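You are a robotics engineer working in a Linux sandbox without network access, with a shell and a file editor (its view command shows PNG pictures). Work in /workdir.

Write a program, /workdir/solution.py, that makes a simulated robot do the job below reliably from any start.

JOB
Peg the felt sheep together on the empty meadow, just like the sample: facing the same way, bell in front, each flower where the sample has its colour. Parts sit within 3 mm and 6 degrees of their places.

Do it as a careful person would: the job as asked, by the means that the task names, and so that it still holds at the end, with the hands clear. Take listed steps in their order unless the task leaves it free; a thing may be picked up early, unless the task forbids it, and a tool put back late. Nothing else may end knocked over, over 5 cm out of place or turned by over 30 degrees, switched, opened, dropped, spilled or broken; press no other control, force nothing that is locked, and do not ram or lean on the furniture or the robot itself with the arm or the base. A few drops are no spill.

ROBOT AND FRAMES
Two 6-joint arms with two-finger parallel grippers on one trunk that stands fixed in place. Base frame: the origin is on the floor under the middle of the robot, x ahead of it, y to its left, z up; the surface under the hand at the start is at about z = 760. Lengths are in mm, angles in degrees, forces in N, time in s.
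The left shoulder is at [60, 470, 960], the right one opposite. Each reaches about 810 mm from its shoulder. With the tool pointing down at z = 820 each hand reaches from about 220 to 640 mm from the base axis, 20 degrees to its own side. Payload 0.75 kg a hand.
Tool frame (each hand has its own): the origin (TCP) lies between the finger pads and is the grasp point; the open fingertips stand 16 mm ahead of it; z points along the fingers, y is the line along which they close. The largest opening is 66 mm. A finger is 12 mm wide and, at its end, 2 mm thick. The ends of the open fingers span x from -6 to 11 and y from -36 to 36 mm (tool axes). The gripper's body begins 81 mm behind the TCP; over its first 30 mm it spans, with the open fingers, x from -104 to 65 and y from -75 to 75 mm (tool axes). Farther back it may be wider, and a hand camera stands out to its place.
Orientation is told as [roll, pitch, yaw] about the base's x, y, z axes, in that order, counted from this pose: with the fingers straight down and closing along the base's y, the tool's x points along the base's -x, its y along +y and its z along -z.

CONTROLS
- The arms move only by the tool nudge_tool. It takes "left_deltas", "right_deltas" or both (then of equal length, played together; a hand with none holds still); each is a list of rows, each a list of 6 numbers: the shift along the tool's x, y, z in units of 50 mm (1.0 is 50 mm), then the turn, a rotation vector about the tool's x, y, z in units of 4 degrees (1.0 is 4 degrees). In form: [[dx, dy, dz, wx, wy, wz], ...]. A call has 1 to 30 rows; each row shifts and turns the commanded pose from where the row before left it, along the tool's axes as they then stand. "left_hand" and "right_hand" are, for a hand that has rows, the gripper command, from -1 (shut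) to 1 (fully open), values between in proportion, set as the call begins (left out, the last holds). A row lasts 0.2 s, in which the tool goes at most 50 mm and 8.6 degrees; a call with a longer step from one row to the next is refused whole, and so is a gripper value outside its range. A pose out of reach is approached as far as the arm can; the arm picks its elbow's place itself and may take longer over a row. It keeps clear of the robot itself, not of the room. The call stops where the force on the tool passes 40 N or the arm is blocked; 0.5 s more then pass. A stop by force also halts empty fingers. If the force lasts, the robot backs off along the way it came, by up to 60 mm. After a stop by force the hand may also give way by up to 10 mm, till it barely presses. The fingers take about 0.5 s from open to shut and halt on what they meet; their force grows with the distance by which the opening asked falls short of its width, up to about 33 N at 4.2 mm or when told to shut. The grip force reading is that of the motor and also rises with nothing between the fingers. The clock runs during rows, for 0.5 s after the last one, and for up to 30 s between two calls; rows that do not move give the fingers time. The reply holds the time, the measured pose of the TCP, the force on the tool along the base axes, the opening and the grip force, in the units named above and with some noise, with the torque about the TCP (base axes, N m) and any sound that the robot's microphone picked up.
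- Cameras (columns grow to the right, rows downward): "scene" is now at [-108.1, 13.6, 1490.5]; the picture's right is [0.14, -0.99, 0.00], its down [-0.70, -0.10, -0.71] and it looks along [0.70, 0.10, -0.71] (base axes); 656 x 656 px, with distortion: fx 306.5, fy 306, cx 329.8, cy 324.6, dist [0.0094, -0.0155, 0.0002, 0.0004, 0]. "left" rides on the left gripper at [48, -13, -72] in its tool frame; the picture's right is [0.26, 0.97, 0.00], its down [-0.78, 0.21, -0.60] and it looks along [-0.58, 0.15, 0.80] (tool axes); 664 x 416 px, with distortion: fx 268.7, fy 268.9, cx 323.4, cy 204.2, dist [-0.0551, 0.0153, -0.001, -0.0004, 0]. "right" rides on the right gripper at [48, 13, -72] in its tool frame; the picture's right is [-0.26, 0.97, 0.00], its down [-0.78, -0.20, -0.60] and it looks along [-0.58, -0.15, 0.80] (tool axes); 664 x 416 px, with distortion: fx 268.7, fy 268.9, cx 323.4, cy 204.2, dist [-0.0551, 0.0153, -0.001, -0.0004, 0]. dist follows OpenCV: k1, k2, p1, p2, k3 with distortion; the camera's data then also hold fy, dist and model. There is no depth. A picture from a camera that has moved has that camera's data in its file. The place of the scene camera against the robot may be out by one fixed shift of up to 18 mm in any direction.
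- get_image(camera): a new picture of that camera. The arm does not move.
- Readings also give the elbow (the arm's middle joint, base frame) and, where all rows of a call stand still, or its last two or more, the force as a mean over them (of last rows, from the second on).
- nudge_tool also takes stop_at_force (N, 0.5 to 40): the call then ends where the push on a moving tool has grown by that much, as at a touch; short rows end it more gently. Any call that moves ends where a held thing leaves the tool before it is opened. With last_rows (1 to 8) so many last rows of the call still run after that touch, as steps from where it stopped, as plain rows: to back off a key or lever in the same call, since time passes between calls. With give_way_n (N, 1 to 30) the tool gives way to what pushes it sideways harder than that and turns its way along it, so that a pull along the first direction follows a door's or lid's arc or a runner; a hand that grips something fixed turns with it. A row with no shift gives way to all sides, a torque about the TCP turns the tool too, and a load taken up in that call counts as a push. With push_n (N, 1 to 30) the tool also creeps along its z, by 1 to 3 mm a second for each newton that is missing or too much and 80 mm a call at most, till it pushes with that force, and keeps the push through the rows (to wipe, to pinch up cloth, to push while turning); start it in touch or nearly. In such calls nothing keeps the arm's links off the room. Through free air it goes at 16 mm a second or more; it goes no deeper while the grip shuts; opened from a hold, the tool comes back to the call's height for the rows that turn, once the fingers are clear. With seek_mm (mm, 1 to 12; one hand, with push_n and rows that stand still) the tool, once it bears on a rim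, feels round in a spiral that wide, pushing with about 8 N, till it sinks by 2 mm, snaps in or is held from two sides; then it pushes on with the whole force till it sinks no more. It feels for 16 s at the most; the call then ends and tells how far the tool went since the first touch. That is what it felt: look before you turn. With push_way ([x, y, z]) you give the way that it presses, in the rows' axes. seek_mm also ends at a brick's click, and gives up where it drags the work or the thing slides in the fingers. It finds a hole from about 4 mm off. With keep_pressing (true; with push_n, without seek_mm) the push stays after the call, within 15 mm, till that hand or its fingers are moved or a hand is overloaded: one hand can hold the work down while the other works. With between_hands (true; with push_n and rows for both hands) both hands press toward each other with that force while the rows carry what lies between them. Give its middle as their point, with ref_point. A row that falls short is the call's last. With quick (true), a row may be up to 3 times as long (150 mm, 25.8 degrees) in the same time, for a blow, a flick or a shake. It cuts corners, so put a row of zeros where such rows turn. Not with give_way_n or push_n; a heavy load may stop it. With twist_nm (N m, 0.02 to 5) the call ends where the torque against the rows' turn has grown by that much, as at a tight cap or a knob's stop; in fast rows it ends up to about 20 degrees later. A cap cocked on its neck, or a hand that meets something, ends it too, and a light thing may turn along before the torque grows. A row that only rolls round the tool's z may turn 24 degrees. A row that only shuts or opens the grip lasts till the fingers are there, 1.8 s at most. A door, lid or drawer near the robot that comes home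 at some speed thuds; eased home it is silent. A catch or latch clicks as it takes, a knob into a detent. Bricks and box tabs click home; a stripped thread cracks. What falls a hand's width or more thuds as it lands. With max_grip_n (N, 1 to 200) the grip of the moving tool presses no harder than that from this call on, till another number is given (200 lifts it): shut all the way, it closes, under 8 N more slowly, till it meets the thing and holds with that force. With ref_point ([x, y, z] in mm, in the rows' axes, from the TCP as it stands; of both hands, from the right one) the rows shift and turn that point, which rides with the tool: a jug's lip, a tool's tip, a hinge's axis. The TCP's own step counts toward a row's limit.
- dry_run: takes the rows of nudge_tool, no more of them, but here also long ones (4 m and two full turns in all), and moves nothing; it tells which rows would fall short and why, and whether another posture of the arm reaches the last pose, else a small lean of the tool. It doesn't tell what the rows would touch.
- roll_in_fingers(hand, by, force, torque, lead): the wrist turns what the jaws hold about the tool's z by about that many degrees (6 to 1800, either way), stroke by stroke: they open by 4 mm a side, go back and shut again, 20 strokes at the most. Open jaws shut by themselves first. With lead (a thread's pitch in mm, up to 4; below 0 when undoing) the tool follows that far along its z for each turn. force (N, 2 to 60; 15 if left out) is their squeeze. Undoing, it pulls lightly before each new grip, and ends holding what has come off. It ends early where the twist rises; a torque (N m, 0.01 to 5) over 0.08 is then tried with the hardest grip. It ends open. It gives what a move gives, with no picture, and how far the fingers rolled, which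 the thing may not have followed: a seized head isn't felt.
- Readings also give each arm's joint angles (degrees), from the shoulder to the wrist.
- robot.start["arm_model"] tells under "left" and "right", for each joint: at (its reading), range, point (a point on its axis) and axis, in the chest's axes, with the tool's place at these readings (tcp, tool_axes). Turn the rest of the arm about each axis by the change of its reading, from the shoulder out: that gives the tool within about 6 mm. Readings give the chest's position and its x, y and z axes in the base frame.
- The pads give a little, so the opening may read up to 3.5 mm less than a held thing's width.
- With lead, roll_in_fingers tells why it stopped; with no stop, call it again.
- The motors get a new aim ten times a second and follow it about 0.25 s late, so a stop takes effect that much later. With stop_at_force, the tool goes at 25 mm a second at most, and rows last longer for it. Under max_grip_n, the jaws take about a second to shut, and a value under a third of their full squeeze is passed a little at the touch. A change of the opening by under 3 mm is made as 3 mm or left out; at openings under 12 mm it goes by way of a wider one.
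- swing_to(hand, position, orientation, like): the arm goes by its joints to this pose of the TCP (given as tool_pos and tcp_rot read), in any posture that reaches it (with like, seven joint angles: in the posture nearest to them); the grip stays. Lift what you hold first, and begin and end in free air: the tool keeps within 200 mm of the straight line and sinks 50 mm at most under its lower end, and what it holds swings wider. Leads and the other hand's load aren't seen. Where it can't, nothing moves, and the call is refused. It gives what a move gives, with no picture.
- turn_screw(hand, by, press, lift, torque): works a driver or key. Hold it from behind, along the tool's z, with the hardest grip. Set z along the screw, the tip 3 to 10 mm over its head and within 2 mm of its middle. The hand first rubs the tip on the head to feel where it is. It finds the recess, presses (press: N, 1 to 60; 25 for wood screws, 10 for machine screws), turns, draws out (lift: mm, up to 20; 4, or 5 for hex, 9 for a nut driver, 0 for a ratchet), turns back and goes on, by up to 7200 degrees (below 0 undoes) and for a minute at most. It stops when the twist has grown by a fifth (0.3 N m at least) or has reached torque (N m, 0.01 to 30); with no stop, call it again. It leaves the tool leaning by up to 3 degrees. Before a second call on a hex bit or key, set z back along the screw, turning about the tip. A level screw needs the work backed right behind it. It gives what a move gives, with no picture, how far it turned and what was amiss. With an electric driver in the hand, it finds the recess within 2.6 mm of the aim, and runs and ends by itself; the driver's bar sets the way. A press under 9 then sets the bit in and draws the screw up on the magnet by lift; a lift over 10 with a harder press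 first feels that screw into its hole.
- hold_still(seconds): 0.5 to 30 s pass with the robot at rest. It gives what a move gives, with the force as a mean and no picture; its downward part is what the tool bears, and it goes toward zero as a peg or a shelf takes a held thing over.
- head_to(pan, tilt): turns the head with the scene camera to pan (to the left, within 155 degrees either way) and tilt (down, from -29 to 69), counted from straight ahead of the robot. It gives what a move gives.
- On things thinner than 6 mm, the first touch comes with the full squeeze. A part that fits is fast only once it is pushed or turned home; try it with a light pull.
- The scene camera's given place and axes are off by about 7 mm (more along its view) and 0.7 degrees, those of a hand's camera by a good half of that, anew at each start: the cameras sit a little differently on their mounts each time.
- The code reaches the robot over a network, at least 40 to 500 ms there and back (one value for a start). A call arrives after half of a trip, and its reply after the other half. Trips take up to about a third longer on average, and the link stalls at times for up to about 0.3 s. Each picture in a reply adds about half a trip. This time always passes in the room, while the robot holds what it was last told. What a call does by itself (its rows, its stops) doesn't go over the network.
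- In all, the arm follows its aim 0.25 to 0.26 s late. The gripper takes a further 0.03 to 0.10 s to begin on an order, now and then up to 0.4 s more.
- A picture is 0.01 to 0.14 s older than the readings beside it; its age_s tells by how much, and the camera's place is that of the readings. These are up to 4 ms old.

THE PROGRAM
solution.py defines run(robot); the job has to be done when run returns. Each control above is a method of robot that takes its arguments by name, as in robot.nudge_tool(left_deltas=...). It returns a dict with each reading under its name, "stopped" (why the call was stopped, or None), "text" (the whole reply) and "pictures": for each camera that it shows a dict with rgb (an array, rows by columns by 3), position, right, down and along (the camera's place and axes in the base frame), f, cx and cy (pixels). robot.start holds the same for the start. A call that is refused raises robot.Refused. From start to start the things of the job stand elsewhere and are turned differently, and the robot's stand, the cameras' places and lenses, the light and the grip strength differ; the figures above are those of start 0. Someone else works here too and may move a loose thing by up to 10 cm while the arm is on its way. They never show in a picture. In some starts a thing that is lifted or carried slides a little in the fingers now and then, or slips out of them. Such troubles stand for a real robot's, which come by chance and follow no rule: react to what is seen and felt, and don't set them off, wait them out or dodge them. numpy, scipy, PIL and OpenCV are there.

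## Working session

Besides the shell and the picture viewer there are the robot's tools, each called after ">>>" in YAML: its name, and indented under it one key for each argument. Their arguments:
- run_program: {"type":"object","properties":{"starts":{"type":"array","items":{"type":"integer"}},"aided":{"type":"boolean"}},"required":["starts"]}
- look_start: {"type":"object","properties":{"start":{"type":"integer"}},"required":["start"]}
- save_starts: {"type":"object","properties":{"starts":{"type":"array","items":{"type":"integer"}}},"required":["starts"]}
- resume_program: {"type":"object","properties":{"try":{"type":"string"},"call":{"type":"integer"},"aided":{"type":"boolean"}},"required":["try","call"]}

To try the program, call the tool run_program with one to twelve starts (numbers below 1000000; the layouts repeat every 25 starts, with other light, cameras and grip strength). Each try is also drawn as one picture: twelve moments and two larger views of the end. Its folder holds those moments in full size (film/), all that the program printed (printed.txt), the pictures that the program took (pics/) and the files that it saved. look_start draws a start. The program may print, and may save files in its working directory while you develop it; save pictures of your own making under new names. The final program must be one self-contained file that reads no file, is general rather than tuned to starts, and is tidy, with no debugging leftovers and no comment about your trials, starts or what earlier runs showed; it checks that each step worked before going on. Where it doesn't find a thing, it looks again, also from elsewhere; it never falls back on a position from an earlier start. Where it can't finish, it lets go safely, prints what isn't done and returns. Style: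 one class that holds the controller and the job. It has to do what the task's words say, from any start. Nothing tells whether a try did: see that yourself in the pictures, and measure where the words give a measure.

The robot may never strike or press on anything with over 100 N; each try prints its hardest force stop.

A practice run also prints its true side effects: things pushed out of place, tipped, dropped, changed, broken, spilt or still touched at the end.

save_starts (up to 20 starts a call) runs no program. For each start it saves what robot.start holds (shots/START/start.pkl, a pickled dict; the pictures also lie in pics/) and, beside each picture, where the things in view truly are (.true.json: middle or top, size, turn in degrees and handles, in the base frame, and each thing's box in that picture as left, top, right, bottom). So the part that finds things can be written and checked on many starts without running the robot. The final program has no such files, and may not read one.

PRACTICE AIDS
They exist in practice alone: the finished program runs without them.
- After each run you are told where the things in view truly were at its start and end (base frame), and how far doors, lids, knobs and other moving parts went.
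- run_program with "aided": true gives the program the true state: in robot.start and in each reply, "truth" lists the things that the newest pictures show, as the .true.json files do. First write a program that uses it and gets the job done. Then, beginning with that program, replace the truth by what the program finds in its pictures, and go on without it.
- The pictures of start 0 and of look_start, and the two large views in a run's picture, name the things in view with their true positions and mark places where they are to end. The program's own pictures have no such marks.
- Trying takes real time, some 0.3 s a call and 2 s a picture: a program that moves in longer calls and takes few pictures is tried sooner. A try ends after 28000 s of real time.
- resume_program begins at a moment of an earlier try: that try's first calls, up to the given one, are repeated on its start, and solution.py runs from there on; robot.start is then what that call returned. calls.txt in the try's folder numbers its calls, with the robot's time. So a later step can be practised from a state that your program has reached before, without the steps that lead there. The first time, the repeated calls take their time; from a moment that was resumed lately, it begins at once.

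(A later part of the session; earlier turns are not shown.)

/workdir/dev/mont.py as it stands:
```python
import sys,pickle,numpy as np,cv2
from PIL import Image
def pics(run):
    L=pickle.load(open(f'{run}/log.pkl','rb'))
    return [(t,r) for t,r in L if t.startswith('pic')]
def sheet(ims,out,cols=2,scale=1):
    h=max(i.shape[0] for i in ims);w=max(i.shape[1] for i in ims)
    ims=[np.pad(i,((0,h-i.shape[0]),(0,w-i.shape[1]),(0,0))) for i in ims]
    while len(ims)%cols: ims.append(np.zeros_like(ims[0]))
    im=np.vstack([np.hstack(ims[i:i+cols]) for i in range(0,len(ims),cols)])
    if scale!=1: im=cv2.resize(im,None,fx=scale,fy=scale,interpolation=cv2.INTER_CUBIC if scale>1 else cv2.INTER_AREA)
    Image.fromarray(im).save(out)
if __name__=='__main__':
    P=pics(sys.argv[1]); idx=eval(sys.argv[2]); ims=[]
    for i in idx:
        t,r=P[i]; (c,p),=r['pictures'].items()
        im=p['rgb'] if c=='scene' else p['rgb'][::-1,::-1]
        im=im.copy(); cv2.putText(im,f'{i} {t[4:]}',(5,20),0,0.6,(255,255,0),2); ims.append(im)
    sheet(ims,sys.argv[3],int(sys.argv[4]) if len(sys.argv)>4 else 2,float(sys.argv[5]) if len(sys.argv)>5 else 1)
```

```bash
cd /workdir; cat src/c_vision.py src/e_motion.py
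```

```text
# ---------------------------------------------------------------- pictures

def given_camera(picture):
    pose = shift(*picture["position"])
    pose[:3, :3] = Rotation.from_matrix(np.c_[picture["right"], picture["down"], picture["along"]]).as_matrix()
    return pose


def make_view(picture, pose):
    """A picture with its camera's pose, colour-balanced on the table's wood."""
    rgb = cv2.GaussianBlur(picture["rgb"].astype(np.float32), (0, 0), 0.6)
    sample = rgb[::4, ::4].reshape(-1, 3)
    red, green, blue = sample.T + 1
    wood = (red > 70) & (red > 1.05 * green) & (red < 1.45 * green) & (green > 1.05 * blue) & (green < 1.5 * blue)
    if wood.sum() > 200:
        bright = sample[wood][green[wood] >= np.percentile(green[wood], 40)]
        rgb *= WOOD_COLOUR / np.median(bright, 0)
    lens = np.array([[picture["f"], 0, picture["cx"]], [0, picture.get("fy", picture["f"]), picture["cy"]], [0, 0, 1]])
    return Record(rgb=rgb, pose=pose, lens=lens, dist=np.array(picture.get("dist", np.zeros(5)), float),
                  size=np.array(rgb.shape[1::-1]), maps={})


def to_pixels(view, local):
    """Pixels of points given in the camera's axes; far outside for what the lens cannot see."""
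    x, y = np.moveaxis(local[..., :2] / np.maximum(local[..., 2:], 1.0), -1, 0)
    k1, k2, p1, p2, k3 = view.dist
    r2 = np.minimum(x * x + y * y, 2.5)
    gain = 1 + r2 * (k1 + r2 * (k2 + r2 * k3))
    bent = np.stack([x * gain + 2 * p1 * x * y + p2 * (r2 + 2 * x * x),
                     y * gain + 2 * p2 * x * y + p1 * (r2 + 2 * y * y)], -1)
    return bent * view.lens[[0, 1], [0, 1]] + view.lens[:2, 2]


def project(view, points):
    return to_pixels(view, carry(inv(view.pose), points))


def rays(view, pixels):
    flat = cv2.undistortPointsIter(np.asarray(pixels, float).reshape(-1, 1, 2), view.lens, view.dist,
                                   None, None, (3, 20, 1e-6)).reshape(-1, 2)
    ways = np.c_[flat, np.ones(len(flat))] @ view.pose[:3, :3].T
    return ways / norm(ways)[:, None]


def on_level(view, pixels, height):
    """Where the rays through these pixels meet a level plane."""
    ways, eye = rays(view, pixels), view.pose[:3, 3]
    return eye + ways * ((height - eye[2]) / np.minimum(ways[:, 2], -1e-3))[:, None]


def in_picture(view, pixels, margin=0.0):
    return np.all((pixels >= margin) & (pixels <= view.size - 1 - margin), -1)


def sample(image, pixels):
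    pixels = pixels.astype(np.float32)
    return cv2.remap(image, pixels[..., 0], pixels[..., 1], cv2.INTER_LINEAR, borderMode=cv2.BORDER_REPLICATE)


def ramp(value, zero, one):
    return np.clip((value - zero) / (one - zero), 0, 1)


def likeness(view, stuff):
    """How much each pixel looks like this stuff, from 0 to 1."""
    if stuff not in view.maps:
        if stuff.startswith("not "):
            view.maps[stuff] = 1 - likeness(view, stuff[4:])
        else:
            red, green, blue = cv2.split(view.rgb)
            total = red + green + blue + 20
            view.maps[stuff] = LOOKS[stuff](
                Record(light=(total - 20) / 3, warm=(red - blue) / total, rosy=(red - green) / total,
                       lime=(green - blue) / total)).astype(np.float32)
    return view.maps[stuff]


def dark(light, zero, one):
    return ramp(np.log(light + 5), np.log(zero + 5), np.log(one + 5))


def darker_than_around(light, size):
    around = cv2.morphologyEx(light, cv2.MORPH_CLOSE, np.ones((size, size), np.uint8))
    return (light + 4) / (around + 4)


WOOD_COLOUR = np.array([200.0, 160.0, 130.0], np.float32)
LOOKS = {
    "finger": lambda c: dark(c.light, 150, 45),
    "black": lambda c: dark(c.light, 170, 35) * ramp(np.hypot(c.rosy - 0.04, c.lime - 0.03), 0.16, 0.05),
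    "wool": lambda c: ramp(c.light, 50, 130) * ramp(np.abs(c.warm - 0.02), 0.15, 0.04) * ramp(np.abs(c.rosy - 0.02), 0.11, 0.05),
    "white": lambda c: dark(c.light, 50, 150) * ramp(np.hypot(c.rosy - 0.03, c.lime - 0.03), 0.13, 0.04),
    "grass": lambda c: ramp(c.rosy, 0.0, -0.1) * ramp(c.lime, 0.05, 0.12) * ramp(c.light, 30, 60),
    "red": lambda c: ramp(c.rosy, 0.16, 0.3) * ramp(np.abs(c.lime), 0.13, 0.08),
    "gold": lambda c: ramp(c.lime, 0.1, 0.19) * ramp(c.rosy, -0.02, 0.03),
    "peg": lambda c: ramp(c.lime, 0.05, 0.105) * ramp(c.rosy, 0.02, 0.06) * ramp(c.light, 20, 40),
    "skin": lambda c: ramp(c.rosy - 1.5 * c.lime, 0.02, 0.09) * ramp(c.light, 60, 110) * ramp(c.rosy, 0.26, 0.2) * ramp(c.warm, 0.0, 0.04),
    "pit": lambda c: ramp(darker_than_around(c.light, 25), 0.85, 0.35),
    "stem": lambda c: dark(c.light, 130, 35) * ramp(c.rosy, 0.03, -0.04) * ramp(c.lime, 0.0, 0.06),
    "yellow": lambda c: ramp(c.lime, 0.14, 0.26) * ramp(c.rosy, 0.19, 0.13) * ramp(c.rosy, -0.06, -0.02),
    "orange": lambda c: ramp(c.lime, 0.09, 0.14) * ramp(c.rosy, 0.16, 0.23),
    "pink": lambda c: ramp(c.lime, 0.01, -0.05) * ramp(c.rosy, 0.1, 0.17),
    "blue": lambda c: ramp(c.warm, -0.04, -0.17) * ramp(c.light, 30, 55),
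}


# ---------------------------------------------------------------- fitting shapes to pictures

def hit_depths(eye, ways, pose, piece):
    """How far each ray goes before it enters a convex piece; infinite where it misses."""
    eye, ways = carry(inv(pose), eye), ways @ pose[:3, :3]
    depths = np.full(len(ways), np.inf)
    ahead = ways @ (piece.centre - eye)
    near = np.flatnonzero(np.sum((piece.centre - eye) ** 2) - ahead ** 2 < piece.radius ** 2)
    if len(near):
        slope = ways[near] @ piece.planes[:, :3].T
        cross = -(piece.planes[:, :3] @ eye + piece.planes[:, 3]) / np.where(np.abs(slope) < 1e-9, 1e-9, slope)
        enter = np.where(slope < 0, cross, 0.0).max(1)
        leave = np.where(slope >= 0, cross, np.inf).min(1)
        depths[near] = np.where(enter < leave, enter, np.inf)
    return depths


def hidden(eye, points, scene):
    """Which of these points something in the scene hides from the eye."""
    depth = norm(points - eye)
    ways = (points - eye) / depth[:, None]
    result = np.zeros(len(points), bool)
    for thing in scene:
        for piece in thing.shape:
            if piece.solid:
                result |= hit_depths(eye, ways, thing.pose, piece) < depth - 1.5
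    return result


def outline(view, thing, scene, spacing=2.5):
    """Points on the outlines of a thing's pieces which nothing in the scene hides."""
    eye = view.pose[:3, 3]
    found = []
    for index, piece in enumerate(thing.shape):
        points = carry(thing.pose, piece.points)
        local = carry(inv(view.pose), points)
        if piece.stuff is None or local[:, 2].min() < 15:
            continue
        if piece.facing is not None and angle_between(thing.pose[:3, :3] @ piece.facing, eye - points[0]) > 76:
            continue
        pixels = to_pixels(view, local)
        ring = cv2.convexHull(pixels.astype(np.float32), returnPoints=False)[:, 0]
        side = np.roll(pixels[ring], -1, 0) - pixels[ring]
        ends = np.cumsum(norm(side))
        count = int(np.clip(ends[-1] / spacing, 10, 120))
        at = (np.arange(count) + 0.5) * ends[-1] / count
        k = np.searchsorted(ends, at)
        share = ((ends[k] - at) / norm(side)[k])[:, None]
        normals = side[k, ::-1] * [1, -1] / norm(side)[k, None]
        width = np.ptp(pixels[ring] @ normals.T, axis=0)
        found.append(np.c_[points[ring[k]] * share + points[np.roll(ring, -1)[k]] * (1 - share),
                           normals, width, np.full(count, index)])
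    found = np.concatenate(found + [np.zeros((0, 7))])
    pixels = project(view, found[:, :3])
    keep = in_picture(view, pixels, 4) & (found[:, 2] > thing.floor)
    found, pixels = found[keep], pixels[keep]
    points, normals, owner = found[:, :3], found[:, 3:5], found[:, 6].astype(int)
    stuff = np.array([piece.stuff or "" for piece in thing.shape])[owner]
    keep = np.ones(len(points), bool)
    if len(points):
        ways = rays(view, np.r_[pixels - normals, pixels + 2 * normals])
        depth = np.tile(norm(points - eye), 2)
        behind, beyond = np.full(len(points), np.inf), np.full(len(points), "", object)
        for other in scene:
            for index, piece in enumerate(other.shape):
                if piece.solid:
                    hits = hit_depths(eye, ways, other.pose, piece)
                    if other is thing:
                        hits[np.tile(owner == index, 2)] = np.inf
                        hits[np.tile([p.facing is not None and p.on == index for p in thing.shape], 1)[
                            np.tile(owner, 2)]] = np.inf
                    keep &= ~np.any((hits < depth - 1.5).reshape(2, -1), 0)
                    closer = hits[len(points):] < behind
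                    behind[closer], beyond[closer] = hits[len(points):][closer], piece.like
        keep &= beyond != stuff
    return Record(points=points[keep], pixels=pixels[keep], normals=normals[keep], width=found[keep, 5],
                  owner=owner[keep], stuff=stuff[keep])


def find_edges(view, line, search):
    """For each outline point: how far out the picture's edge lies, and how clear it is."""
    steps = np.arange(-search - 4, search + 4.01, 0.5)
    spots = line.pixels[:, None] + steps[None, :, None] * line.normals[:, None]
    alike = np.zeros(spots.shape[:2])
    for stuff in set(line.stuff):
        alike[line.stuff == stuff] = sample(likeness(view, stuff), spots[line.stuff == stuff])
    sums = np.c_[np.zeros(len(alike)), np.cumsum(alike, 1)]
    at = np.arange(8, len(steps) - 8)
    clear = (sums[:, at] - sums[:, at - 5] - sums[:, at + 6] + sums[:, at + 1]) / 5
    best = np.argmax(clear * (1 - 0.4 * (steps[at] / search) ** 2), 1)
    rows = np.arange(len(best))
    colours = sample(view.rgb, spots)[rows[:, None], at[best, None] + np.arange(-5, 6)]
    inner, outer = colours[:, :2].mean(1), colours[:, -2:].mean(1)
    inside = np.einsum("nkc,nc->nk", colours - outer[:, None], inner - outer) / (
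        np.sum((inner - outer) ** 2, 1)[:, None] + 1)
    offset = steps[at[best]] + 0.5 * np.clip(inside, -0.1, 1.1).sum(1) - 2.75
    return offset, ramp(clear[rows, best], 0.08, 0.3) * ramp(norm(inner - outer), 8, 25)


def motion_rows(view, line, frame):
    """How far the outline points move outward in the picture per mm and degree of this frame."""
    local = carry(inv(view.pose), line.points)
    pull = np.c_[line.normals, -np.sum(line.normals * local[:, :2], 1) / local[:, 2]]
    pull = pull * (view.lens[0, 0] / local[:, 2:]) @ view.pose[:3, :3].T @ frame[:3, :3]
    return np.c_[pull, np.radians(np.cross(carry(inv(frame), line.points), pull))]


def fit(views, things, others=(), searches=(8, 4, 2.5, 2), view_doubt=None):
    """Move the things, each within its doubt, till their outlines lie on the pictures' edges.

    With view_doubt the views after the first may move too. Each thing is left with its
    match (the share of its outline that was found), its count of outline points and its spread."""
    movers = list(things) + (list(views[1:]) if view_doubt is not None else [])
    doubts = np.concatenate([thing.doubt for thing in things] + [view_doubt] * (len(movers) - len(things)))
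    begin = [mover.pose for mover in movers]
    pivots = [pose @ shift(*thing.pivot) for pose, thing in zip(begin, things)]
    pivots += [shift(*pivots[0][:3, 3])] * (len(movers) - len(things))
    state = np.zeros(len(doubts))
    for search in searches:
        rows, offsets, weights, owners, pieces = [np.zeros((0, len(state)))], [[]], [[]], [[]], [[]]
        for v, view in enumerate(views):
            scene = list(things) + list(others) + list(getattr(view, "fingers", ()))
            for t, thing in enumerate(things):
                line = outline(view, thing, scene)
                if len(line.points):
                    offset, weight = find_edges(view, line, search)
                    block = np.zeros((len(offset), len(state)))
                    block[:, 6 * t:6 * t + 6] = motion_rows(view, line, pivots[t] @ twist(state[6 * t:6 * t + 6]))
                    if v and view_doubt is not None:
                        k = len(things) + v - 1
                        block[:, 6 * k:6 * k + 6] = -motion_rows(view, line, pivots[k])
                    trust = np.array([piece.trust for piece in thing.shape])[line.owner]
                    rows.append(block)
                    offsets.append(offset)
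                    weights.append(np.c_[weight, trust].T)
                    owners.append(np.full(len(offset), t))
                    pieces.append(line.owner)
        rows, offsets, owners, pieces = map(np.concatenate, (rows, offsets, owners, pieces))
        clear, trust = np.concatenate([np.zeros((2, 0))] + weights[1:], 1)
        step = np.zeros(len(state))
        for slack in np.geomspace(search, max(search / 4, 0.7), 5):
            weight = clear * trust / (1 + ((offsets - rows @ step) / slack) ** 2 * np.minimum(trust, 1)) ** 2
            normal = rows.T @ (rows * weight[:, None]) + np.diag(doubts ** -2.0)
            step = np.linalg.solve(normal, rows.T @ (weight * offsets) - state / doubts ** 2)
        state += step
        for k, mover in enumerate(movers):
            mover.pose = pivots[k] @ twist(state[6 * k:6 * k + 6]) @ inv(pivots[k]) @ begin[k]
    found = np.minimum(2 * clear, 1) * (np.abs(offsets - rows @ step) * np.sqrt(np.minimum(trust, 1)) < 1.3)
    spread = np.linalg.inv(normal)
    for t, thing in enumerate(things):
        mine = owners == t
        thing.count = int(mine.sum())
        thing.match = float(found[mine].sum() / max(thing.count, 1))
        thing.found = np.bincount(pieces[mine].astype(int), found[mine], len(thing.shape))
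        thing.seen = np.bincount(pieces[mine].astype(int), minlength=len(thing.shape))
        thing.spread = spread[6 * t:6 * t + 6, 6 * t:6 * t + 6]
        thing.moved = state[6 * t:6 * t + 6]


def slide(view, thing, scene, reach):
    """The shift in the picture, up to reach pixels, that best puts a thing's outline on its edges, and its score."""
    line = outline(view, thing, scene)
    if len(line.points) < 8:
        return np.zeros(2), 0.0
    steps = np.arange(-reach, reach + 0.1, 1.0 if reach < 12 else 1.5)
    shifts = np.stack(np.meshgrid(steps, steps), -1).reshape(-1, 2)
    weight = np.sqrt([thing.shape[index].trust for index in line.owner])
    across = line.normals * np.clip(line.width / 3, 0.8, 1.8)[:, None]
    score = np.zeros(len(shifts))
    for stuff in set(line.stuff):
        mine = line.stuff == stuff
        inner, outer = (sample(likeness(view, stuff), (line.pixels + way * across)[mine] + shifts[:, None])
                        for way in (-1, 1))
        score += (inner - outer) @ weight[mine] / (weight.sum() + 10)
    best = np.argmax(score * (1 - 0.25 * (norm(shifts) / reach) ** 2))
    return shifts[best], score[best]


def search(view, thing, poses, reach, scene=()):
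    """Try a thing at these poses, each slid level by up to reach mm; the tried poses, best first."""
    tried = []
    for pose in poses:
        trial = place(thing.shape, pose, floor=thing.floor)
        middle = carry(pose, thing.pivot)
        pixels = reach * view.lens[0, 0] / norm(middle - view.pose[:3, 3])
        step, score = slide(view, trial, [trial, *scene, *view.fingers], np.clip(pixels, 2, 40))
        moved = on_level(view, project(view, [middle]) + step, middle[2])[0] - middle
        tried.append(Record(pose=shift(*moved) @ pose, score=score))
    return sorted(tried, key=lambda trial: -trial.score)

# ---------------------------------------------------------------- the robot and its job

GRIP_FRAME = shift(3.1, 0.0, -0.7)
CAMERA_MOUNT = {"left": twist([45.4, -13, -71.5, -31.15, -23.97, 72.42]),
                "right": twist([45.4, 13, -71.5, -25.68, -33.37, 100.78])}
JOINT_SAG = np.array([0.0, -0.65, 0.3, 0.0, 0.0, 0.0])
JOINT_FRICTION = np.array([0.37, 0.8, 0.4, 0.12, 0.12, 0.15])
FINE_JOINTS = [1, 3, 4]
TRAVEL_HEIGHTS = (860.0, 900.0, 945.0, 990.0, 1040.0)
DODGES = np.array([[0, 0, 0, 0, 0, 0], [-8, -1, 0, 0, 0, 0], [0, -9, 16, 0, -7, 0], [-16, -7, 10, 0, -3, 0]], float)
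CAMERA_TURNS = np.array([pointing(azimuth, lean, spin) for azimuth in range(0, 360, 15)
                         for lean in (2, 15, 28, 40, 52) for spin in (-80, -40, 0, 40, 80, 180)])


class Trouble(Exception):
    """A step did not work."""


class SheepBuilder:
    """The controller of the two arms and the job that they do."""

    def __init__(self, robot):
        self.robot = robot
        self.arms = {hand: arm_geometry(robot.start, hand) for hand in HANDS}
        self.things = []
        self.note(robot.start)
        for hand, arm in self.arms.items():
            arm.offsets, arm.mount, arm.holds = np.zeros(6), CAMERA_MOUNT[hand], None
            arm.aim, arm.sag = read_pose(robot.start, hand), JOINT_SAG.copy()

    # ------------------------------------------------------------ the arms

    def note(self, reply):
        for hand, arm in self.arms.items():
            arm.joints = read_joints(arm, reply, hand)
            arm.opening = reply[hand + "_gripper_width"]
            if getattr(arm, "holds", None):
                arm.holds.pose = self.tool_at(hand) @ arm.holds.in_hand

    def tool_at(self, hand, joints=None):
        """Where the point between the fingers truly is at these readings."""
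        arm = self.arms[hand]
        return forward(arm, (arm.joints if joints is None else joints) + arm.offsets)[2] @ GRIP_FRAME

    def joints_for(self, hand, poses):
        arm = self.arms[hand]
        return inverse(arm, poses @ inv(GRIP_FRAME)) - arm.offsets

    def strain(self, hand, poses):
        """Grows as the arm nears a limit or a singular posture; infinite where it cannot go."""
        joints = self.joints_for(hand, poses)
        low, high = self.arms[hand].range.T
        room = np.minimum(joints - np.maximum(low + 6, [-99, -99, 24, -125, 12, -999]),
                          np.minimum(high - 6, [99, 99, 150, 125, 999, 999]) - joints)
        with np.errstate(invalid="ignore"):
            return np.where(np.all(room > 0, -1), np.sum(ramp(room, 20, 0) ** 2, -1), np.inf)

    def limbs(self, hand, joints=None):
        """The gripper and the forearm as things."""
        arm = self.arms[hand]
        joints = arm.joints if joints is None else joints
        return [place(gripper(round(arm.opening * 2) / 2), self.tool_at(hand, joints)),
                place(FOREARM, forward(arm, joints + arm.offsets)[1])]

    def obstacles(self, *but):
        """Points on everything that stands on the table."""
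        but += tuple(arm.holds for arm in self.arms.values())
        return np.concatenate([np.zeros((0, 3))] + [cloud(thing) for thing in self.things if thing not in but])

    def other_arm(self, hand):
        held = self.arms[OTHER[hand]].holds
        return np.concatenate([cloud(limb) for limb in self.limbs(OTHER[hand]) + [held] * bool(held)])

    def room(self, hand, joints, points, enough=40.0):
        """How far the arm and what it holds stay from these points and from the table."""
        limbs, held = self.limbs(hand, joints), self.arms[hand].holds
        if held:
            limbs.append(place(held.shape, limbs[0].pose @ held.in_hand))
        return min(min(clearance(limb.shape, limb.pose, points, enough), lowest(limb.shape, limb.pose) - TABLE)
                   for limb in limbs)

    # ------------------------------------------------------------ moving

    def follow(self, hand, path, pace=30.0, opening=None, free=True, **options):
        """Drive the joints along a path.

        Each joint is aimed beyond its goal by what its sag and friction hold back, and is then left in the middle
        of its friction. In free air, what a joint falls short by corrects its sag."""
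        arm = self.arms[hand]
        path = np.vstack([arm.joints, path])
        way, aims = np.zeros(6), []
        for before, after in zip(path, path[1:]):
            way = np.where(np.abs(after - before) > 0.004, np.sign(after - before), way)
            aims.append(after + arm.sag + way * JOINT_FRICTION)
        rows, aim = [], arm.aim
        for goal in forward(arm, aims + aims[-1:] * 3 + [path[-1] + arm.sag])[2]:
            step = difference(goal, aim)
            count = int(max(norm(step[:3]) / pace, norm(step[3:]) / 7.5)) + 1
            for pose in [blend(aim, goal, (k + 1) / count) for k in range(count)]:
                rows.append((untwist(inv(aim) @ pose) / [50, 50, 50, 4, 4, 4]).tolist())
                aim = pose
        if opening is not None:
            options[hand + "_hand"] = float(np.clip(2 * opening / FULL_OPEN - 1, -1, 1))
        for first in range(0, len(rows), 30):
            reply = self.robot.nudge_tool(**{hand + "_deltas": rows[first:first + 30]}, **options)
            self.note(reply)
            if reply["stopped"]:
                arm.aim = read_pose(reply, hand)
                raise Trouble(f"the {hand} arm was stopped: {reply['stopped']}")
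        arm.aim = aim
        if free:
            arm.sag += np.clip(path[-1] - arm.joints, -0.8, 0.8) * (0.6 if np.ptp(path, axis=0).max() > 3 else
                                                                    [0.8, 0.5, 0.8, 0.3, 0.3, 0.3])

    def line(self, hand, start, goal, pace):
        step = difference(goal, start)
        count = int(max(norm(step[:3]), 3 * norm(step[3:])) / pace) + 1
        return self.joints_for(hand, np.array([blend(start, goal, (k + 1) / count) for k in range(count)]))

    def straight(self, hand, pose, pace=6.0, **options):
        """Move the tool along a straight line, at so many mm a row."""
        path = self.line(hand, self.tool_at(hand), pose, pace)
        if not np.isfinite(path).all():
            raise Trouble(f"the {hand} arm cannot reach")
        self.follow(hand, path, **options)

    def edge(self, hand, point, targets, **options):
        """Lead a point of the tool through nearby targets by the shoulder and the wrist alone.

        The other joints stay stuck in their friction, so they add no error."""
        joints, path = self.arms[hand].joints, []
        for target in targets:
            for _ in range(2):
                here, *moved = carry(self.tool_at(hand, joints + np.r_[np.zeros((1, 6)), 0.01 * np.eye(6)[FINE_JOINTS]]),
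                                     [point])[:, 0]
                joints = joints + np.linalg.solve((moved - here).T / 0.01, target - here) @ np.eye(6)[FINE_JOINTS]
            path.append(joints)
        self.follow(hand, path, **options)

    def routes(self, hand, goal):
        """Joint paths to a goal: straight if it is near, else over the work, ever higher and wider."""
        arm = self.arms[hand]

        def chain(*stops):
            return np.vstack([np.linspace(a, b, int(np.max(np.abs(b - a) / [2.2, 2, 3, 5, 5, 7])) + 2)[1:]
                              for a, b in zip(stops, stops[1:]) if np.any(a != b)] or [stops[0]])

        if norm((self.tool_at(hand, goal) - self.tool_at(hand))[:3, 3]) < 90:
            yield chain(arm.joints, goal)
        for dodge, height in itertools.product(DODGES, TRAVEL_HEIGHTS):
            level = np.vstack([arm.joints + dodge, chain(arm.joints + dodge, goal + dodge)])
            reach = self.tool_at(hand, level)[:, :3, 3] - arm.shoulder
            rise = np.arcsin((height - arm.shoulder[2]) / norm(reach)) - np.arcsin(reach[:, 2] / norm(reach))
            high = level - np.outer(np.degrees(np.maximum(rise, 0)), [0, 1, 0, 0, 0, 0])
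            yield np.vstack([chain(arm.joints, level[0], high[0])[:-1], high, chain(high[-1], level[-1], goal)])

    def free_route(self, hand, goal, points, margin=22.0):
        """The first route that keeps the margin, or less near its ends where those have less."""
        ends = [self.arms[hand].joints, goal]
        rooms = [self.room(hand, end, points, margin) - 3 for end in ends]
        for path in self.routes(hand, goal):
            spots = self.tool_at(hand, path)[:, :3, 3]
            needed = np.min([room + 0.1 * norm(spots - self.tool_at(hand, end)[:3, 3])
                             for room, end in zip(rooms, ends)] + [np.full(len(path), margin)], 0)
            if all(self.room(hand, joints, points, margin) >= need for joints, need in zip(path, needed)):
                return path
        return None

    def travel(self, hand, pose, opening=None):
        """Go to a pose through free air; the other arm makes way if it must and its hand is empty."""
        goal = self.joints_for(hand, pose)
        if not np.isfinite(goal).all():
            raise Trouble(f"the {hand} arm cannot reach")
        other = self.other_arm(hand)
        path = self.free_route(hand, goal, np.r_[self.obstacles(), other]) if self.room(hand, goal, other) > 20 else None
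        if path is None and not self.arms[OTHER[hand]].holds:
            self.park(OTHER[hand])
            path = self.free_route(hand, goal, self.obstacles())
        if path is None:
            raise Trouble(f"the {hand} arm has no free way")
        self.follow(hand, path, 45.0, opening)

    def park(self, hand):
        side = 1 if hand == "left" else -1
        goal = self.joints_for(hand, shift(330, 350 * side, 1030) @ pointing(-25 * side, 10))
        if np.abs(goal - self.arms[hand].joints).max() > 4:
            points = np.r_[self.obstacles(), self.other_arm(hand)]
            path = self.free_route(hand, goal, points)
            if path is None:
                path = max(self.routes(hand, goal), key=lambda way: min(self.room(hand, at, points) for at in way[2:]))
            self.follow(hand, path, 45.0)

    def grip(self, hand, opening, **options):
        """Open or shut the fingers with the arm at rest."""
        options[hand + "_hand"] = float(np.clip(2 * opening / FULL_OPEN - 1, -1, 1))
        self.note(self.robot.nudge_tool(**{hand + "_deltas": [[0.0] * 6] * 6}, **options))

    # ------------------------------------------------------------ looking

    def look(self, hand):
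        arm = self.arms[hand]
        view = make_view(self.robot.get_image(camera=hand)["pictures"][hand], self.tool_at(hand) @ arm.mount)
        own, other = self.limbs(hand)[0], self.limbs(OTHER[hand])
        view.fingers = [place(own.shape[:4], own.pose)] + other
        view.hand, view.joints = hand, arm.joints
        return view

    def viewpoint(self, hand, sights, distance, penalty, seen=()):
        """A pose from which the hand's camera has a clear view of these points, and its cost.

        The penalty rates the direction from the points to the camera; the seen things do not count as in the way."""
        arm, target = self.arms[hand], np.mean(sights, 0)
        poses, costs = [], []
        for angle, farther in itertools.product((14, 32, 48), (1.0, 1.25, 1.55)):
            back = CAMERA_TURNS[:, :3, :3] @ turn("y", -angle)[:3, 2] * -1
            pose = CAMERA_TURNS.copy()
            pose[:, :3, 3] = target + back * distance * farther - pose[:, :3, :3] @ arm.mount[:3, 3]
            effort = np.abs(np.nan_to_num(self.joints_for(hand, pose)) - arm.joints)[:, 3:].sum(1) / 500
            poses.append(pose)
            costs.append(self.strain(hand, pose) + penalty(back) + 1.5 * (farther - 1) + effort)
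        poses, costs = np.concatenate(poses), np.concatenate(costs)
        costs[lowest(gripper(FULL_OPEN), poses) < TABLE + 40] = np.inf
        points, other = self.obstacles(), self.other_arm(hand)
        screens = [thing for thing in self.things if thing not in seen] + self.limbs(OTHER[hand])
        best = (None, np.inf)
        for k in np.argsort(costs)[:400]:
            if costs[k] >= best[1]:
                break
            joints, eye = self.joints_for(hand, poses[k]), carry(poses[k], arm.mount[:3, 3])
            if self.room(hand, joints, other, 30) >= 30 and self.room(hand, joints, points, 20) >= 20:
                cost = costs[k] + 4 * hidden(eye, sights, screens + [place(gripper(FULL_OPEN)[:4], poses[k])]).mean()
                if cost < best[1] and self.free_route(hand, joints, np.r_[points, other]) is not None:
                    best = (poses[k], cost)
        return best
```

```bash
cd /workdir; cat dev/e7.py dev/lib.py dev/logger.py dev/mk.sh
```

```text
def world(b,R,off=(-6,-2.5,0)):
    T=R.start['truth']; T=T['things'] if isinstance(T,dict) else T
    W={}
    for t in T:
        n=t['name'];kind=n.split()[0] if 'flower' in n else 'meadow' if 'meadow' in n else n.split()[-1]
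        P=shift(*off)@shift(t['centre'][0],t['centre'][1],760 if kind=='ear' else t['foot_top_z'][0])@turn('z',t['yaw'])
        if kind=='ear': P=P@turn('z',-6.6)@shift(0,-15.5,0.6)@turn('x',-28.4)@turn('y',-12.6)
        th=place(MEADOW if kind=='meadow' else SHAPES[kind],P,(5,5,1,1,1,6) if kind!='ear' else (5,5,3,4,5,6),776 if kind=='leg' or kind in COLOURS else -np.inf);th.kind=kind
        W.setdefault(kind,[]).append(th);b.things.append(th)
    p=[l.pose[:3,3] for l in W['leg']];r=place(RACK,shift(*((p[0]+p[1])/2-[0,0,4]))@turn('z',T[1]['yaw']));r.kind='rack';b.things.append(r);W['rack']=[r]
    return W
def look(b,h):
    v=b.look(h);v.index=sum(t.startswith('pic') for t,_ in b.robot.log)-1;return v
def others(b,*ex): return [t for t in b.things if t not in ex]
def force(b,h): return np.array(b.robot.last[h+'_force'])
def pick(b,h,part,g,width,squeeze=20):
    R=b.robot
    b.travel(h,shift(z=35)@part.pose@g@shift(z=-20),66)
    v=look(b,h);r=search(v,part,[part.pose],14,others(b,part))[0];part.pose=r.pose if r.score>0.03 else part.pose
    fit([v],[part],others(b,part));print('pick',part.kind,'match',round(part.match,2),part.count,part.moved,b.arms[h].joints);snap(R,'pick '+part.kind,[v],[part],others(b,part),carry(part.pose,part.pivot))
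    tool=part.pose@g
    b.straight(h,shift(z=28)@tool,8,opening=min(66,width+14));b.straight(h,shift(z=4)@tool,5);print('  near',difference(b.tool_at(h),shift(z=4)@tool));b.edge(h,np.zeros(3),[tool[:3,3]])
    before=b.tool_at(h);print('  at',difference(before,tool),force(b,h))
    for s in np.atleast_1d(squeeze):
        b.grip(h,0,max_grip_n=float(s));print('  width',s,b.arms[h].opening,R.last[h+'_grip_force'],difference(b.tool_at(h),before),force(b,h))
    part.in_hand=inv(before)@part.pose;part.in_hand=shift(y=-carry(part.in_hand,g[:3,3])[1])@part.in_hand;b.arms[h].holds=part;part.floor=-np.inf
    if b.arms[h].opening<width-2.5: part.shape=squashed(part.shape,g[:3,3],g[:3,1],(b.arms[h].opening+1)/width)
    part.width=width
    b.straight(h,shift(z=30)@b.tool_at(h),4,free=False);print('  lifted',b.arms[h].opening,force(b,h))
def measure(b,h,part,base,seat,depth,tag,move,tip=(0,0,0)):
    o=OTHER[h];R=b.robot
    mouth=carry(base[0].pose@seat@shift(z=depth),tip);t=carry(part.pose,tip)
    if move:
        side=b.tool_at(h)[:3,1]
        sights=np.r_[mouth+ring(7,z=1,count=6),t+ring(7,z=4,count=6),[t+[0,0,12]]]
        p,c=b.viewpoint(o,sights,140,lambda d:2*(1-np.abs(d@side))+3*np.abs(d[:,2]-.4),[part]+base)
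        if p is None: print('  no viewpoint')
        else: b.travel(o,p,66);print('  observer',round(c,2),p[:3,3],b.arms[o].joints)
    views=[look(b,h),look(b,o)]
    part.doubt=np.array([1.5,1.5,1.5,4,4,4.]);whole=place([q for t in base for q in moved(t.shape,inv(base[0].pose)@t.pose,base,t)],base[0].pose,[4,4,3,1,1,2.]);whole.kind='base';p0=whole.pose
    fit(views,[whole],others(b,*base),searches=(10,5),view_doubt=np.array([3,3,3,.4,.4,.4]))
    fit(views,[whole,part],others(b,part,*base),searches=(8,5,3,2),view_doubt=np.array([1.5,1.5,1.5,.3,.3,.3]))
    for t in base: t.pose=whole.pose@inv(p0)@t.pose
    if b.arms[h].holds: part.in_hand=inv(b.tool_at(h))@part.pose
    print('  measure',tag,'match',round(whole.match,2),whole.count,round(part.match,2),part.count,'base',untwist(inv(p0)@whole.pose),'part',part.moved,'rel',untwist(inv(base[0].pose@seat@shift(z=depth))@part.pose))
    snap(R,tag+' '+part.kind,views,[whole,part],others(b,part,*base),mouth+[0,0,8])
def moved(shape,pose,base,t):
    k=sum(len(x.shape) for x in base[:base.index(t)])
    return [piece(np.maximum(carry(pose,q.points),[-999,-999,20 if t.kind=='leg' else -999]),q.stuff,None if q.solid else pose[:3,:3]@q.facing,q.on+k,q.trust,q.like) for q in shape]
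def insert(b,h,part,base,seat,depth,round_=False,tip=(0,0,0),deep=3.5):
    R=b.robot;tip=np.array(tip,float)
    def goal(z):
        G=base[0].pose@seat@shift(z=z)
        if round_: G=G@turn('z',heading((inv(G)@part.pose)[:2,0]))
        return G@inv(part.in_hand)
    b.travel(h,base[0].pose@seat@shift(z=depth+35)@inv(part.in_hand));b.straight(h,goal(depth+9))
    measure(b,h,part,base,seat,depth,'first',True,tip)
    at=lambda z:carry(base[0].pose@seat@shift(z=depth+z),tip);now=lambda:carry(part.pose,tip)-at(0)
    ok=False
    for k in range(12):
        if k%4==0:
            b.straight(h,goal(depth+4),3);measure(b,h,part,base,seat,depth,'hover',False,tip)
        b.edge(h,carry(part.in_hand,tip),[at(2)]);e=now()
        b.edge(h,carry(part.in_hand,tip),[at(1),at(-1),at(-deep)],free=False);print('    hover',e,'peck',now(),force(b,h),b.arms[h].opening)
        if now()[2]<-deep+1.5: ok=True;break
    measure(b,h,part,base,seat,depth,'pecked',False,tip)
    if not ok: raise Trouble('not in')
    b.edge(h,carry(part.in_hand,tip),[at(z) for z in np.linspace(-deep-1,-depth-1,6)],free=False);print('  home',now(),force(b,h),b.arms[h].opening)
    b.arms[h].holds=None;b.grip(h,min(66,part.width+10));part.shape=SHAPES[part.kind]
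    b.straight(h,shift(z=25)@b.tool_at(h)@shift(z=-15),6,free=False)
    part.pose=base[0].pose@seat@turn('z',heading((inv(base[0].pose@seat)@part.pose)[:2,0])*round_);part.floor=carry(base[0].pose@seat,[0,0,depth+2])[2] if part.kind in('leg','ear','tuft')+COLOURS else -np.inf
    measure(b,h,part,base,seat,depth,'left',False,tip)
def run(robot):
    R=Logged(robot); b=SheepBuilder(R); cal5(b); W=world(b,R); M=W['meadow'][0]
    try:
        b.park('left');h='right'
        for leg,k in zip([W['leg'][i] for i in(3,2,1,0)],(1,3,0,2)):
            pick(b,h,leg,shift(z=46)@pointing(60+92,15),11)
            insert(b,h,leg,[M],shift(*LEG_HOLES[k],6),14,True)
        pick(b,h,W['yellow'][0],shift(z=39)@pointing(120,15),22,(3,5,8))
        insert(b,h,W['yellow'][0],[M],shift(*FLOWER_HOLES[0],7),13,True)
        B=W['body'][0];C=W['collar'][0];H=W['head'][0]
        pick(b,h,B,shift(0,0,27)@pointing(180,10),55,(5,10,20))
        b.travel(h,shift(430,-120,900)@pointing(90,10)@turn('y',0))
        for az in(0,):
            p,c=b.viewpoint('left',B.pose[:3,3]+ring(20,count=6),140,lambda d:3*np.abs(d[:,2]+.4),[B])
            if p is not None: b.travel('left',p,66);v=look(b,'left');snap(R,'under',[v],[B],[],B.pose[:3,3])
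        b.park('left')
        insert(b,h,B,[M]+W['leg'],shift(8,14,51),11,deep=5)
        pick(b,h,C,shift(0,0,18)@pointing(145,5)@shift(z=0),30,(5,10))
        insert(b,h,C,[B],shift(NECK,0,45.5),25,deep=5)
        pick(b,h,H,shift(4,0,20)@pointing(180,10),36,(5,10,15))
        insert(b,h,H,[B,C],shift(NECK-10,0,54),16.5,tip=(10,0,0),deep=4)
        h='left';b.park('right')
        for t,base,seat,d in((W['tuft'][0],[B],shift(TAIL,0,31),11.5),(W['tuft'][1],[H],shift(CROWN,0,22.5),12)):
            t.pose=shift(*t.pose[:3,3]);pick(b,h,t,shift(z=23)@pointing(-55,35),19.5,(3,6));insert(b,h,t,base,seat@turn('z',92),d,True)
        b.park('left');b.park('right')
    except Trouble as e: print('TROUBLE',e)
    finally: R.save()
import sys,pickle,glob,json,time
import numpy as np,cv2
from PIL import Image
np.set_printoptions(precision=2,suppress=True,linewidth=180)
_src=''.join(open(_f).read() for _f in sorted(glob.glob('/workdir/src/*.py')))
open('/tmp/all_src.py','w').write(_src); exec(compile(_src,'/tmp/all_src.py','exec'))
sys.path.insert(0,'/workdir/dev')
from mont import sheet
def load(run): return pickle.load(open(f'/workdir/runs/{run}/log.pkl','rb'))
def shots(run):
    """(tag, camera, picture, last reading)"""
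    out=[];last=None
    for t,r in load(run):
        if t.startswith('pic'):
            (h,p),=r['pictures'].items(); out.append((t[4:],h,p,last))
        elif 'left_tool_pos' in r: last=r
    return out
def draw(view,things,others=(),zoom=4,size=None,centre=None,label='',search=2.5,flip=True):
    lines=[outline(view,t,list(things)+list(others)+list(getattr(view,'fingers',()))) for t in things]
    allp=np.concatenate([l.pixels for l in lines]+[np.zeros((0,2))])
    if not len(allp): allp=np.array([view.size/2])
    c=(allp.min(0)+allp.max(0))/2 if centre is None else np.array(centre)
    if size is None: size=np.ptp(allp,axis=0)+30
    size=np.broadcast_to(size,2)
    o=c-size/2
    M=np.array([[zoom,0,-o[0]*zoom],[0,zoom,-o[1]*zoom]])
    im=cv2.warpAffine(np.clip(view.rgb,0,255),M,tuple(int(x) for x in size*zoom),flags=cv2.INTER_CUBIC)
    im=(255*(np.clip(im,0,255)/255)**0.75).astype(np.uint8)
    for l in lines:
        if not len(l.pixels): continue
        off,w=find_edges(view,l,search)
        for p,n,d,k in zip(l.pixels,l.normals,off,w):
            a=((p-o)*zoom*8).astype(int);b=((p+n*d-o)*zoom*8).astype(int)
            if k>0.2: cv2.line(im,tuple(a),tuple(b),(255,255,0),1,cv2.LINE_AA,3)
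            cv2.circle(im,tuple(a),8,(0,255,255) if k>0.2 else (255,0,0),-1,cv2.LINE_AA,3)
    if flip: im=im[::-1,::-1].copy()
    cv2.putText(im,label,(3,14),0,0.45,(255,255,255),3);cv2.putText(im,label,(3,14),0,0.45,(0,0,160),1)
    return im
def flat_pts(view,px):
    return cv2.undistortPointsIter(np.asarray(px,float).reshape(-1,1,2),view.lens,view.dist,None,None,(3,20,1e-6)).reshape(-1,2)
def hull_dist(local,pts):
    p=local[:,:2]/local[:,2:]
    r=p[cv2.convexHull((p*1000).astype(np.float32),returnPoints=False)[:,0]]
    s=np.roll(r,-1,0)-r; n=s[:,::-1]*[1,-1]/norm(s)[:,None]
    return (pts@n.T-np.sum(r*n,1)).max(1)
class Light:
    """stand-in for piece() that skips the hull planes"""
    def __enter__(s):
        g=globals(); s.old=g['piece']; g['piece']=lambda points,*a,**k:Record(points=np.array(points,float),centre=0)
    def __exit__(s,*a): globals()['piece']=s.old
def shape_fit(build,par,sig,views,searches=(6,3,2),verbose=True):
    """build(dict)->list over views of (camera pose,[things],[others]); par: dict name->value(s); sig: dict name->sigma"""
    names=list(sig); sizes=[np.size(par[k]) for k in names]
    x0=np.concatenate([np.ravel(par[k]) for k in names]).astype(float); s0=np.concatenate([np.broadcast_to(np.ravel(sig[k]),n) for k,n in zip(names,sizes)]).astype(float)
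    def unpack(x):
        d=dict(par);i=0
        for k,n in zip(names,sizes): d[k]=x[i:i+n].reshape(np.shape(par[k])) if np.ndim(par[k]) else x[i]; i+=n
        return d
    x=x0.copy()
    for search in searches:
        obs=[]
        for vi,(v,(cam,things,others)) in enumerate(zip(views,build(unpack(x)))):
            v.pose=cam
            for ti,t in enumerate(things):
                l=outline(v,t,list(things)+list(others))
                if not len(l.points): continue
                off,w=find_edges(v,l,search); P=flat_pts(v,l.pixels+l.normals*off[:,None])
                for k in set(l.owner):
                    m=(l.owner==k)&(w>0.2)
                    if m.any(): obs.append((vi,ti,k,P[m],np.sqrt(w[m]*t.shape[k].trust)))
        def res(x,split=False):
            with Light(): B=build(unpack(x))
            ic=[inv(b[0]) for b in B]
            r=[hull_dist(carry(ic[vi]@B[vi][1][ti].pose,B[vi][1][ti].shape[k].points),P)*views[vi].lens[0,0]*w for vi,ti,k,P,w in obs]
            return r if split else np.concatenate(r)
        for it in range(4):
            r=res(x); J=np.stack([(res(x+np.eye(len(x))[i]*0.02)-r)/0.02 for i in range(len(x))],1)
            w=1/(1+(r/max(0.7,search/3/(it+1)))**2)
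            N=J.T@(J*w[:,None])+np.diag(s0**-2)
            x=x-np.linalg.solve(N,J.T@(w*r)+(x-x0)/s0**2)
        r=res(x)
        if verbose: print('search',search,'n',len(r),'mad',np.median(np.abs(r)).round(3),'out',(np.abs(r)>1.3).mean().round(3))
    d=unpack(x); B=build(d)
    for v,b in zip(views,B): v.pose=b[0]
    d['_sd']=unpack(np.sqrt(np.diag(np.linalg.inv(N)))); d['_res']=[(o[:3],q) for o,q in zip(obs,res(x,True))]
    return d,B
def show(d,keys):
    for k in keys: print(' ',k,np.round(d[k],2),'+-',np.round(d['_sd'][k],2))
NOMINAL={'left':twist([48.5,-13,-72.2,-31.2,-24,72.4]),'right':twist([48.5,12.8,-72.8,-25.7,-33.4,100.8])}
def start_of(n): return pickle.load(open(f'/workdir/shots/{n}/start.pkl','rb'))
def truth_of(n): return json.load(open(f'/workdir/shots/{n}/pics/000_scene.true.json'))['things']
exec(open('/workdir/dev/logger.py').read())
def builder5():
    b=SheepBuilder(Record(start=start_of(5))); cal5(b); return b
def views_of(run,b=None,tags=None):
    b=b or builder5(); out=[]
    for t,h,p,r in shots(run):
        if h=='scene' or (tags and t not in tags): continue
        b.note(r); b.robot.get_image=lambda camera:{'pictures':{h:p}}
        v=b.look(h); v.tag=t; out.append(v)
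    return out
def tile(v,point,mm=70,px=270,label=''):
    c=project(v,np.array([point],float))[0]; s=mm*268/norm(np.array(point)-v.pose[:3,3]); z=px/s
    up=project(v,np.array([point])+[0,0,5.])[0]-c; ang=np.degrees(np.arctan2(up[0],-up[1]))
    M=cv2.getRotationMatrix2D(tuple(c),ang,z); M[:,2]+=px/2-c
    im=cv2.warpAffine(np.clip(v.rgb,0,255),M,(px,px),flags=cv2.INTER_CUBIC)
    im=(255*(np.clip(im,0,255)/255)**0.7).astype(np.uint8); cv2.putText(im,label,(3,14),0,0.45,(255,255,255),3);cv2.putText(im,label,(3,14),0,0.45,(0,0,160),1)
    return im,M
def over(v,things,point=None,mm=70,px=270,label='',others=(),search=2.5):
    if point is None: point=carry(things[0].pose,np.mean([p.centre for p in things[0].shape[:2]],0))
    im,M=tile(v,point,mm,px,label)
    for t in things:
        l=outline(v,t,list(things)+list(others)+list(getattr(v,'fingers',())))
        if not len(l.pixels): continue
        off,w=find_edges(v,l,search)
        for p,n,d,k in zip(l.pixels,l.normals,off,w):
            a=((M@np.r_[p,1])*8).astype(int);b=((M@np.r_[p+n*d,1])*8).astype(int)
            if k>0.2: cv2.line(im,tuple(a),tuple(b),(255,255,0),1,cv2.LINE_AA,3)
            cv2.circle(im,tuple(a),8,(0,255,255) if k>0.2 else (255,0,0),-1,cv2.LINE_AA,3)
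    return im
def snaps(run):
    S=shots(run);out=[]
    def th(d): t=place(d['shape'],d['pose'],floor=d['floor']);t.kind=d['kind'];return t
    for e in pickle.load(open(f'/workdir/runs/{run}/extra.pkl','rb')):
        tag,vs,things,others,point=e;V=[]
        for d in vs:
            v=make_view(S[d['index']][2],d['pose']);v.fingers=[th(f) for f in d['fingers']];v.index=d['index'];V.append(v)
        out.append(Record(tag=tag,views=V,things=[th(t) for t in things],others=[th(t) for t in others],point=point))
    return out
def snapsheet(S,out='v_a.png',cols=6,mm=70,px=270,raw=False):
    sheet([tile(v,s.point,mm,px,f'{v.index} {s.tag}')[0] if raw else over(v,s.things,s.point,mm,px,f'{v.index} {s.tag}',s.others) for s in S for v in s.views],out,cols)


import pickle
np.set_printoptions(precision=2,suppress=True,linewidth=180)
def plain(t): return dict(pose=t.pose.copy(),floor=t.floor,shape=t.shape,kind=getattr(t,'kind',''))
def snap(R,tag,views,things,others,point): R.extra.append((tag,[dict(pose=v.pose.copy(),fingers=[plain(f) for f in v.fingers],index=v.index) for v in views],[plain(t) for t in things],[plain(t) for t in others],np.array(point)))
class Logged:
    def __init__(s,robot): s.r=robot; s.start=robot.start; s.Refused=robot.Refused; s.log=[]; s.tag=''; s.last=robot.start; s.extra=[]; s.truth=robot.start.get('truth')
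    def __getattr__(s,name):
        def call(**kw):
            r=getattr(s.r,name)(**kw)
            if r.get('truth'): s.truth=r['truth']
            if name=='get_image': s.log.append(('pic '+s.tag,r))
            else:
                s.last=r; s.log.append((name,dict(r,args=kw)))
                if r.get('stopped'): print('   STOPPED',len(s.log),r['stopped'])
            return r
        return call
    def save(s): pickle.dump(s.log,open('log.pkl','wb')); pickle.dump(s.extra,open('extra.pkl','wb'))
CAL5={'left':([-0.52,0,0.31,2.16,0.58,0.39],[-10.99,0.04,4.29,0.34,0.32,-0.08],[48.5,-13,-72.2,-31.2,-24,72.4]),
      'right':([-1.81,-0.08,0.4,3.2,2.85,0.94],[-3.38,5.59,-8.75,-0.09,-0.24,0.1],[48.5,12.8,-72.8,-25.7,-33.4,100.8])}
def cal5(b):
    for h,(q,m,n) in CAL5.items(): b.arms[h].offsets=np.array(q); b.arms[h].mount=shift(*m[:3])@twist(n)@twist([0,0,0]+m[3:])
#!/bin/bash
cd /workdir; cat src/*.py dev/logger.py $1 > solution.py; python3 -c "import ast;ast.parse(open('solution.py').read())"
```

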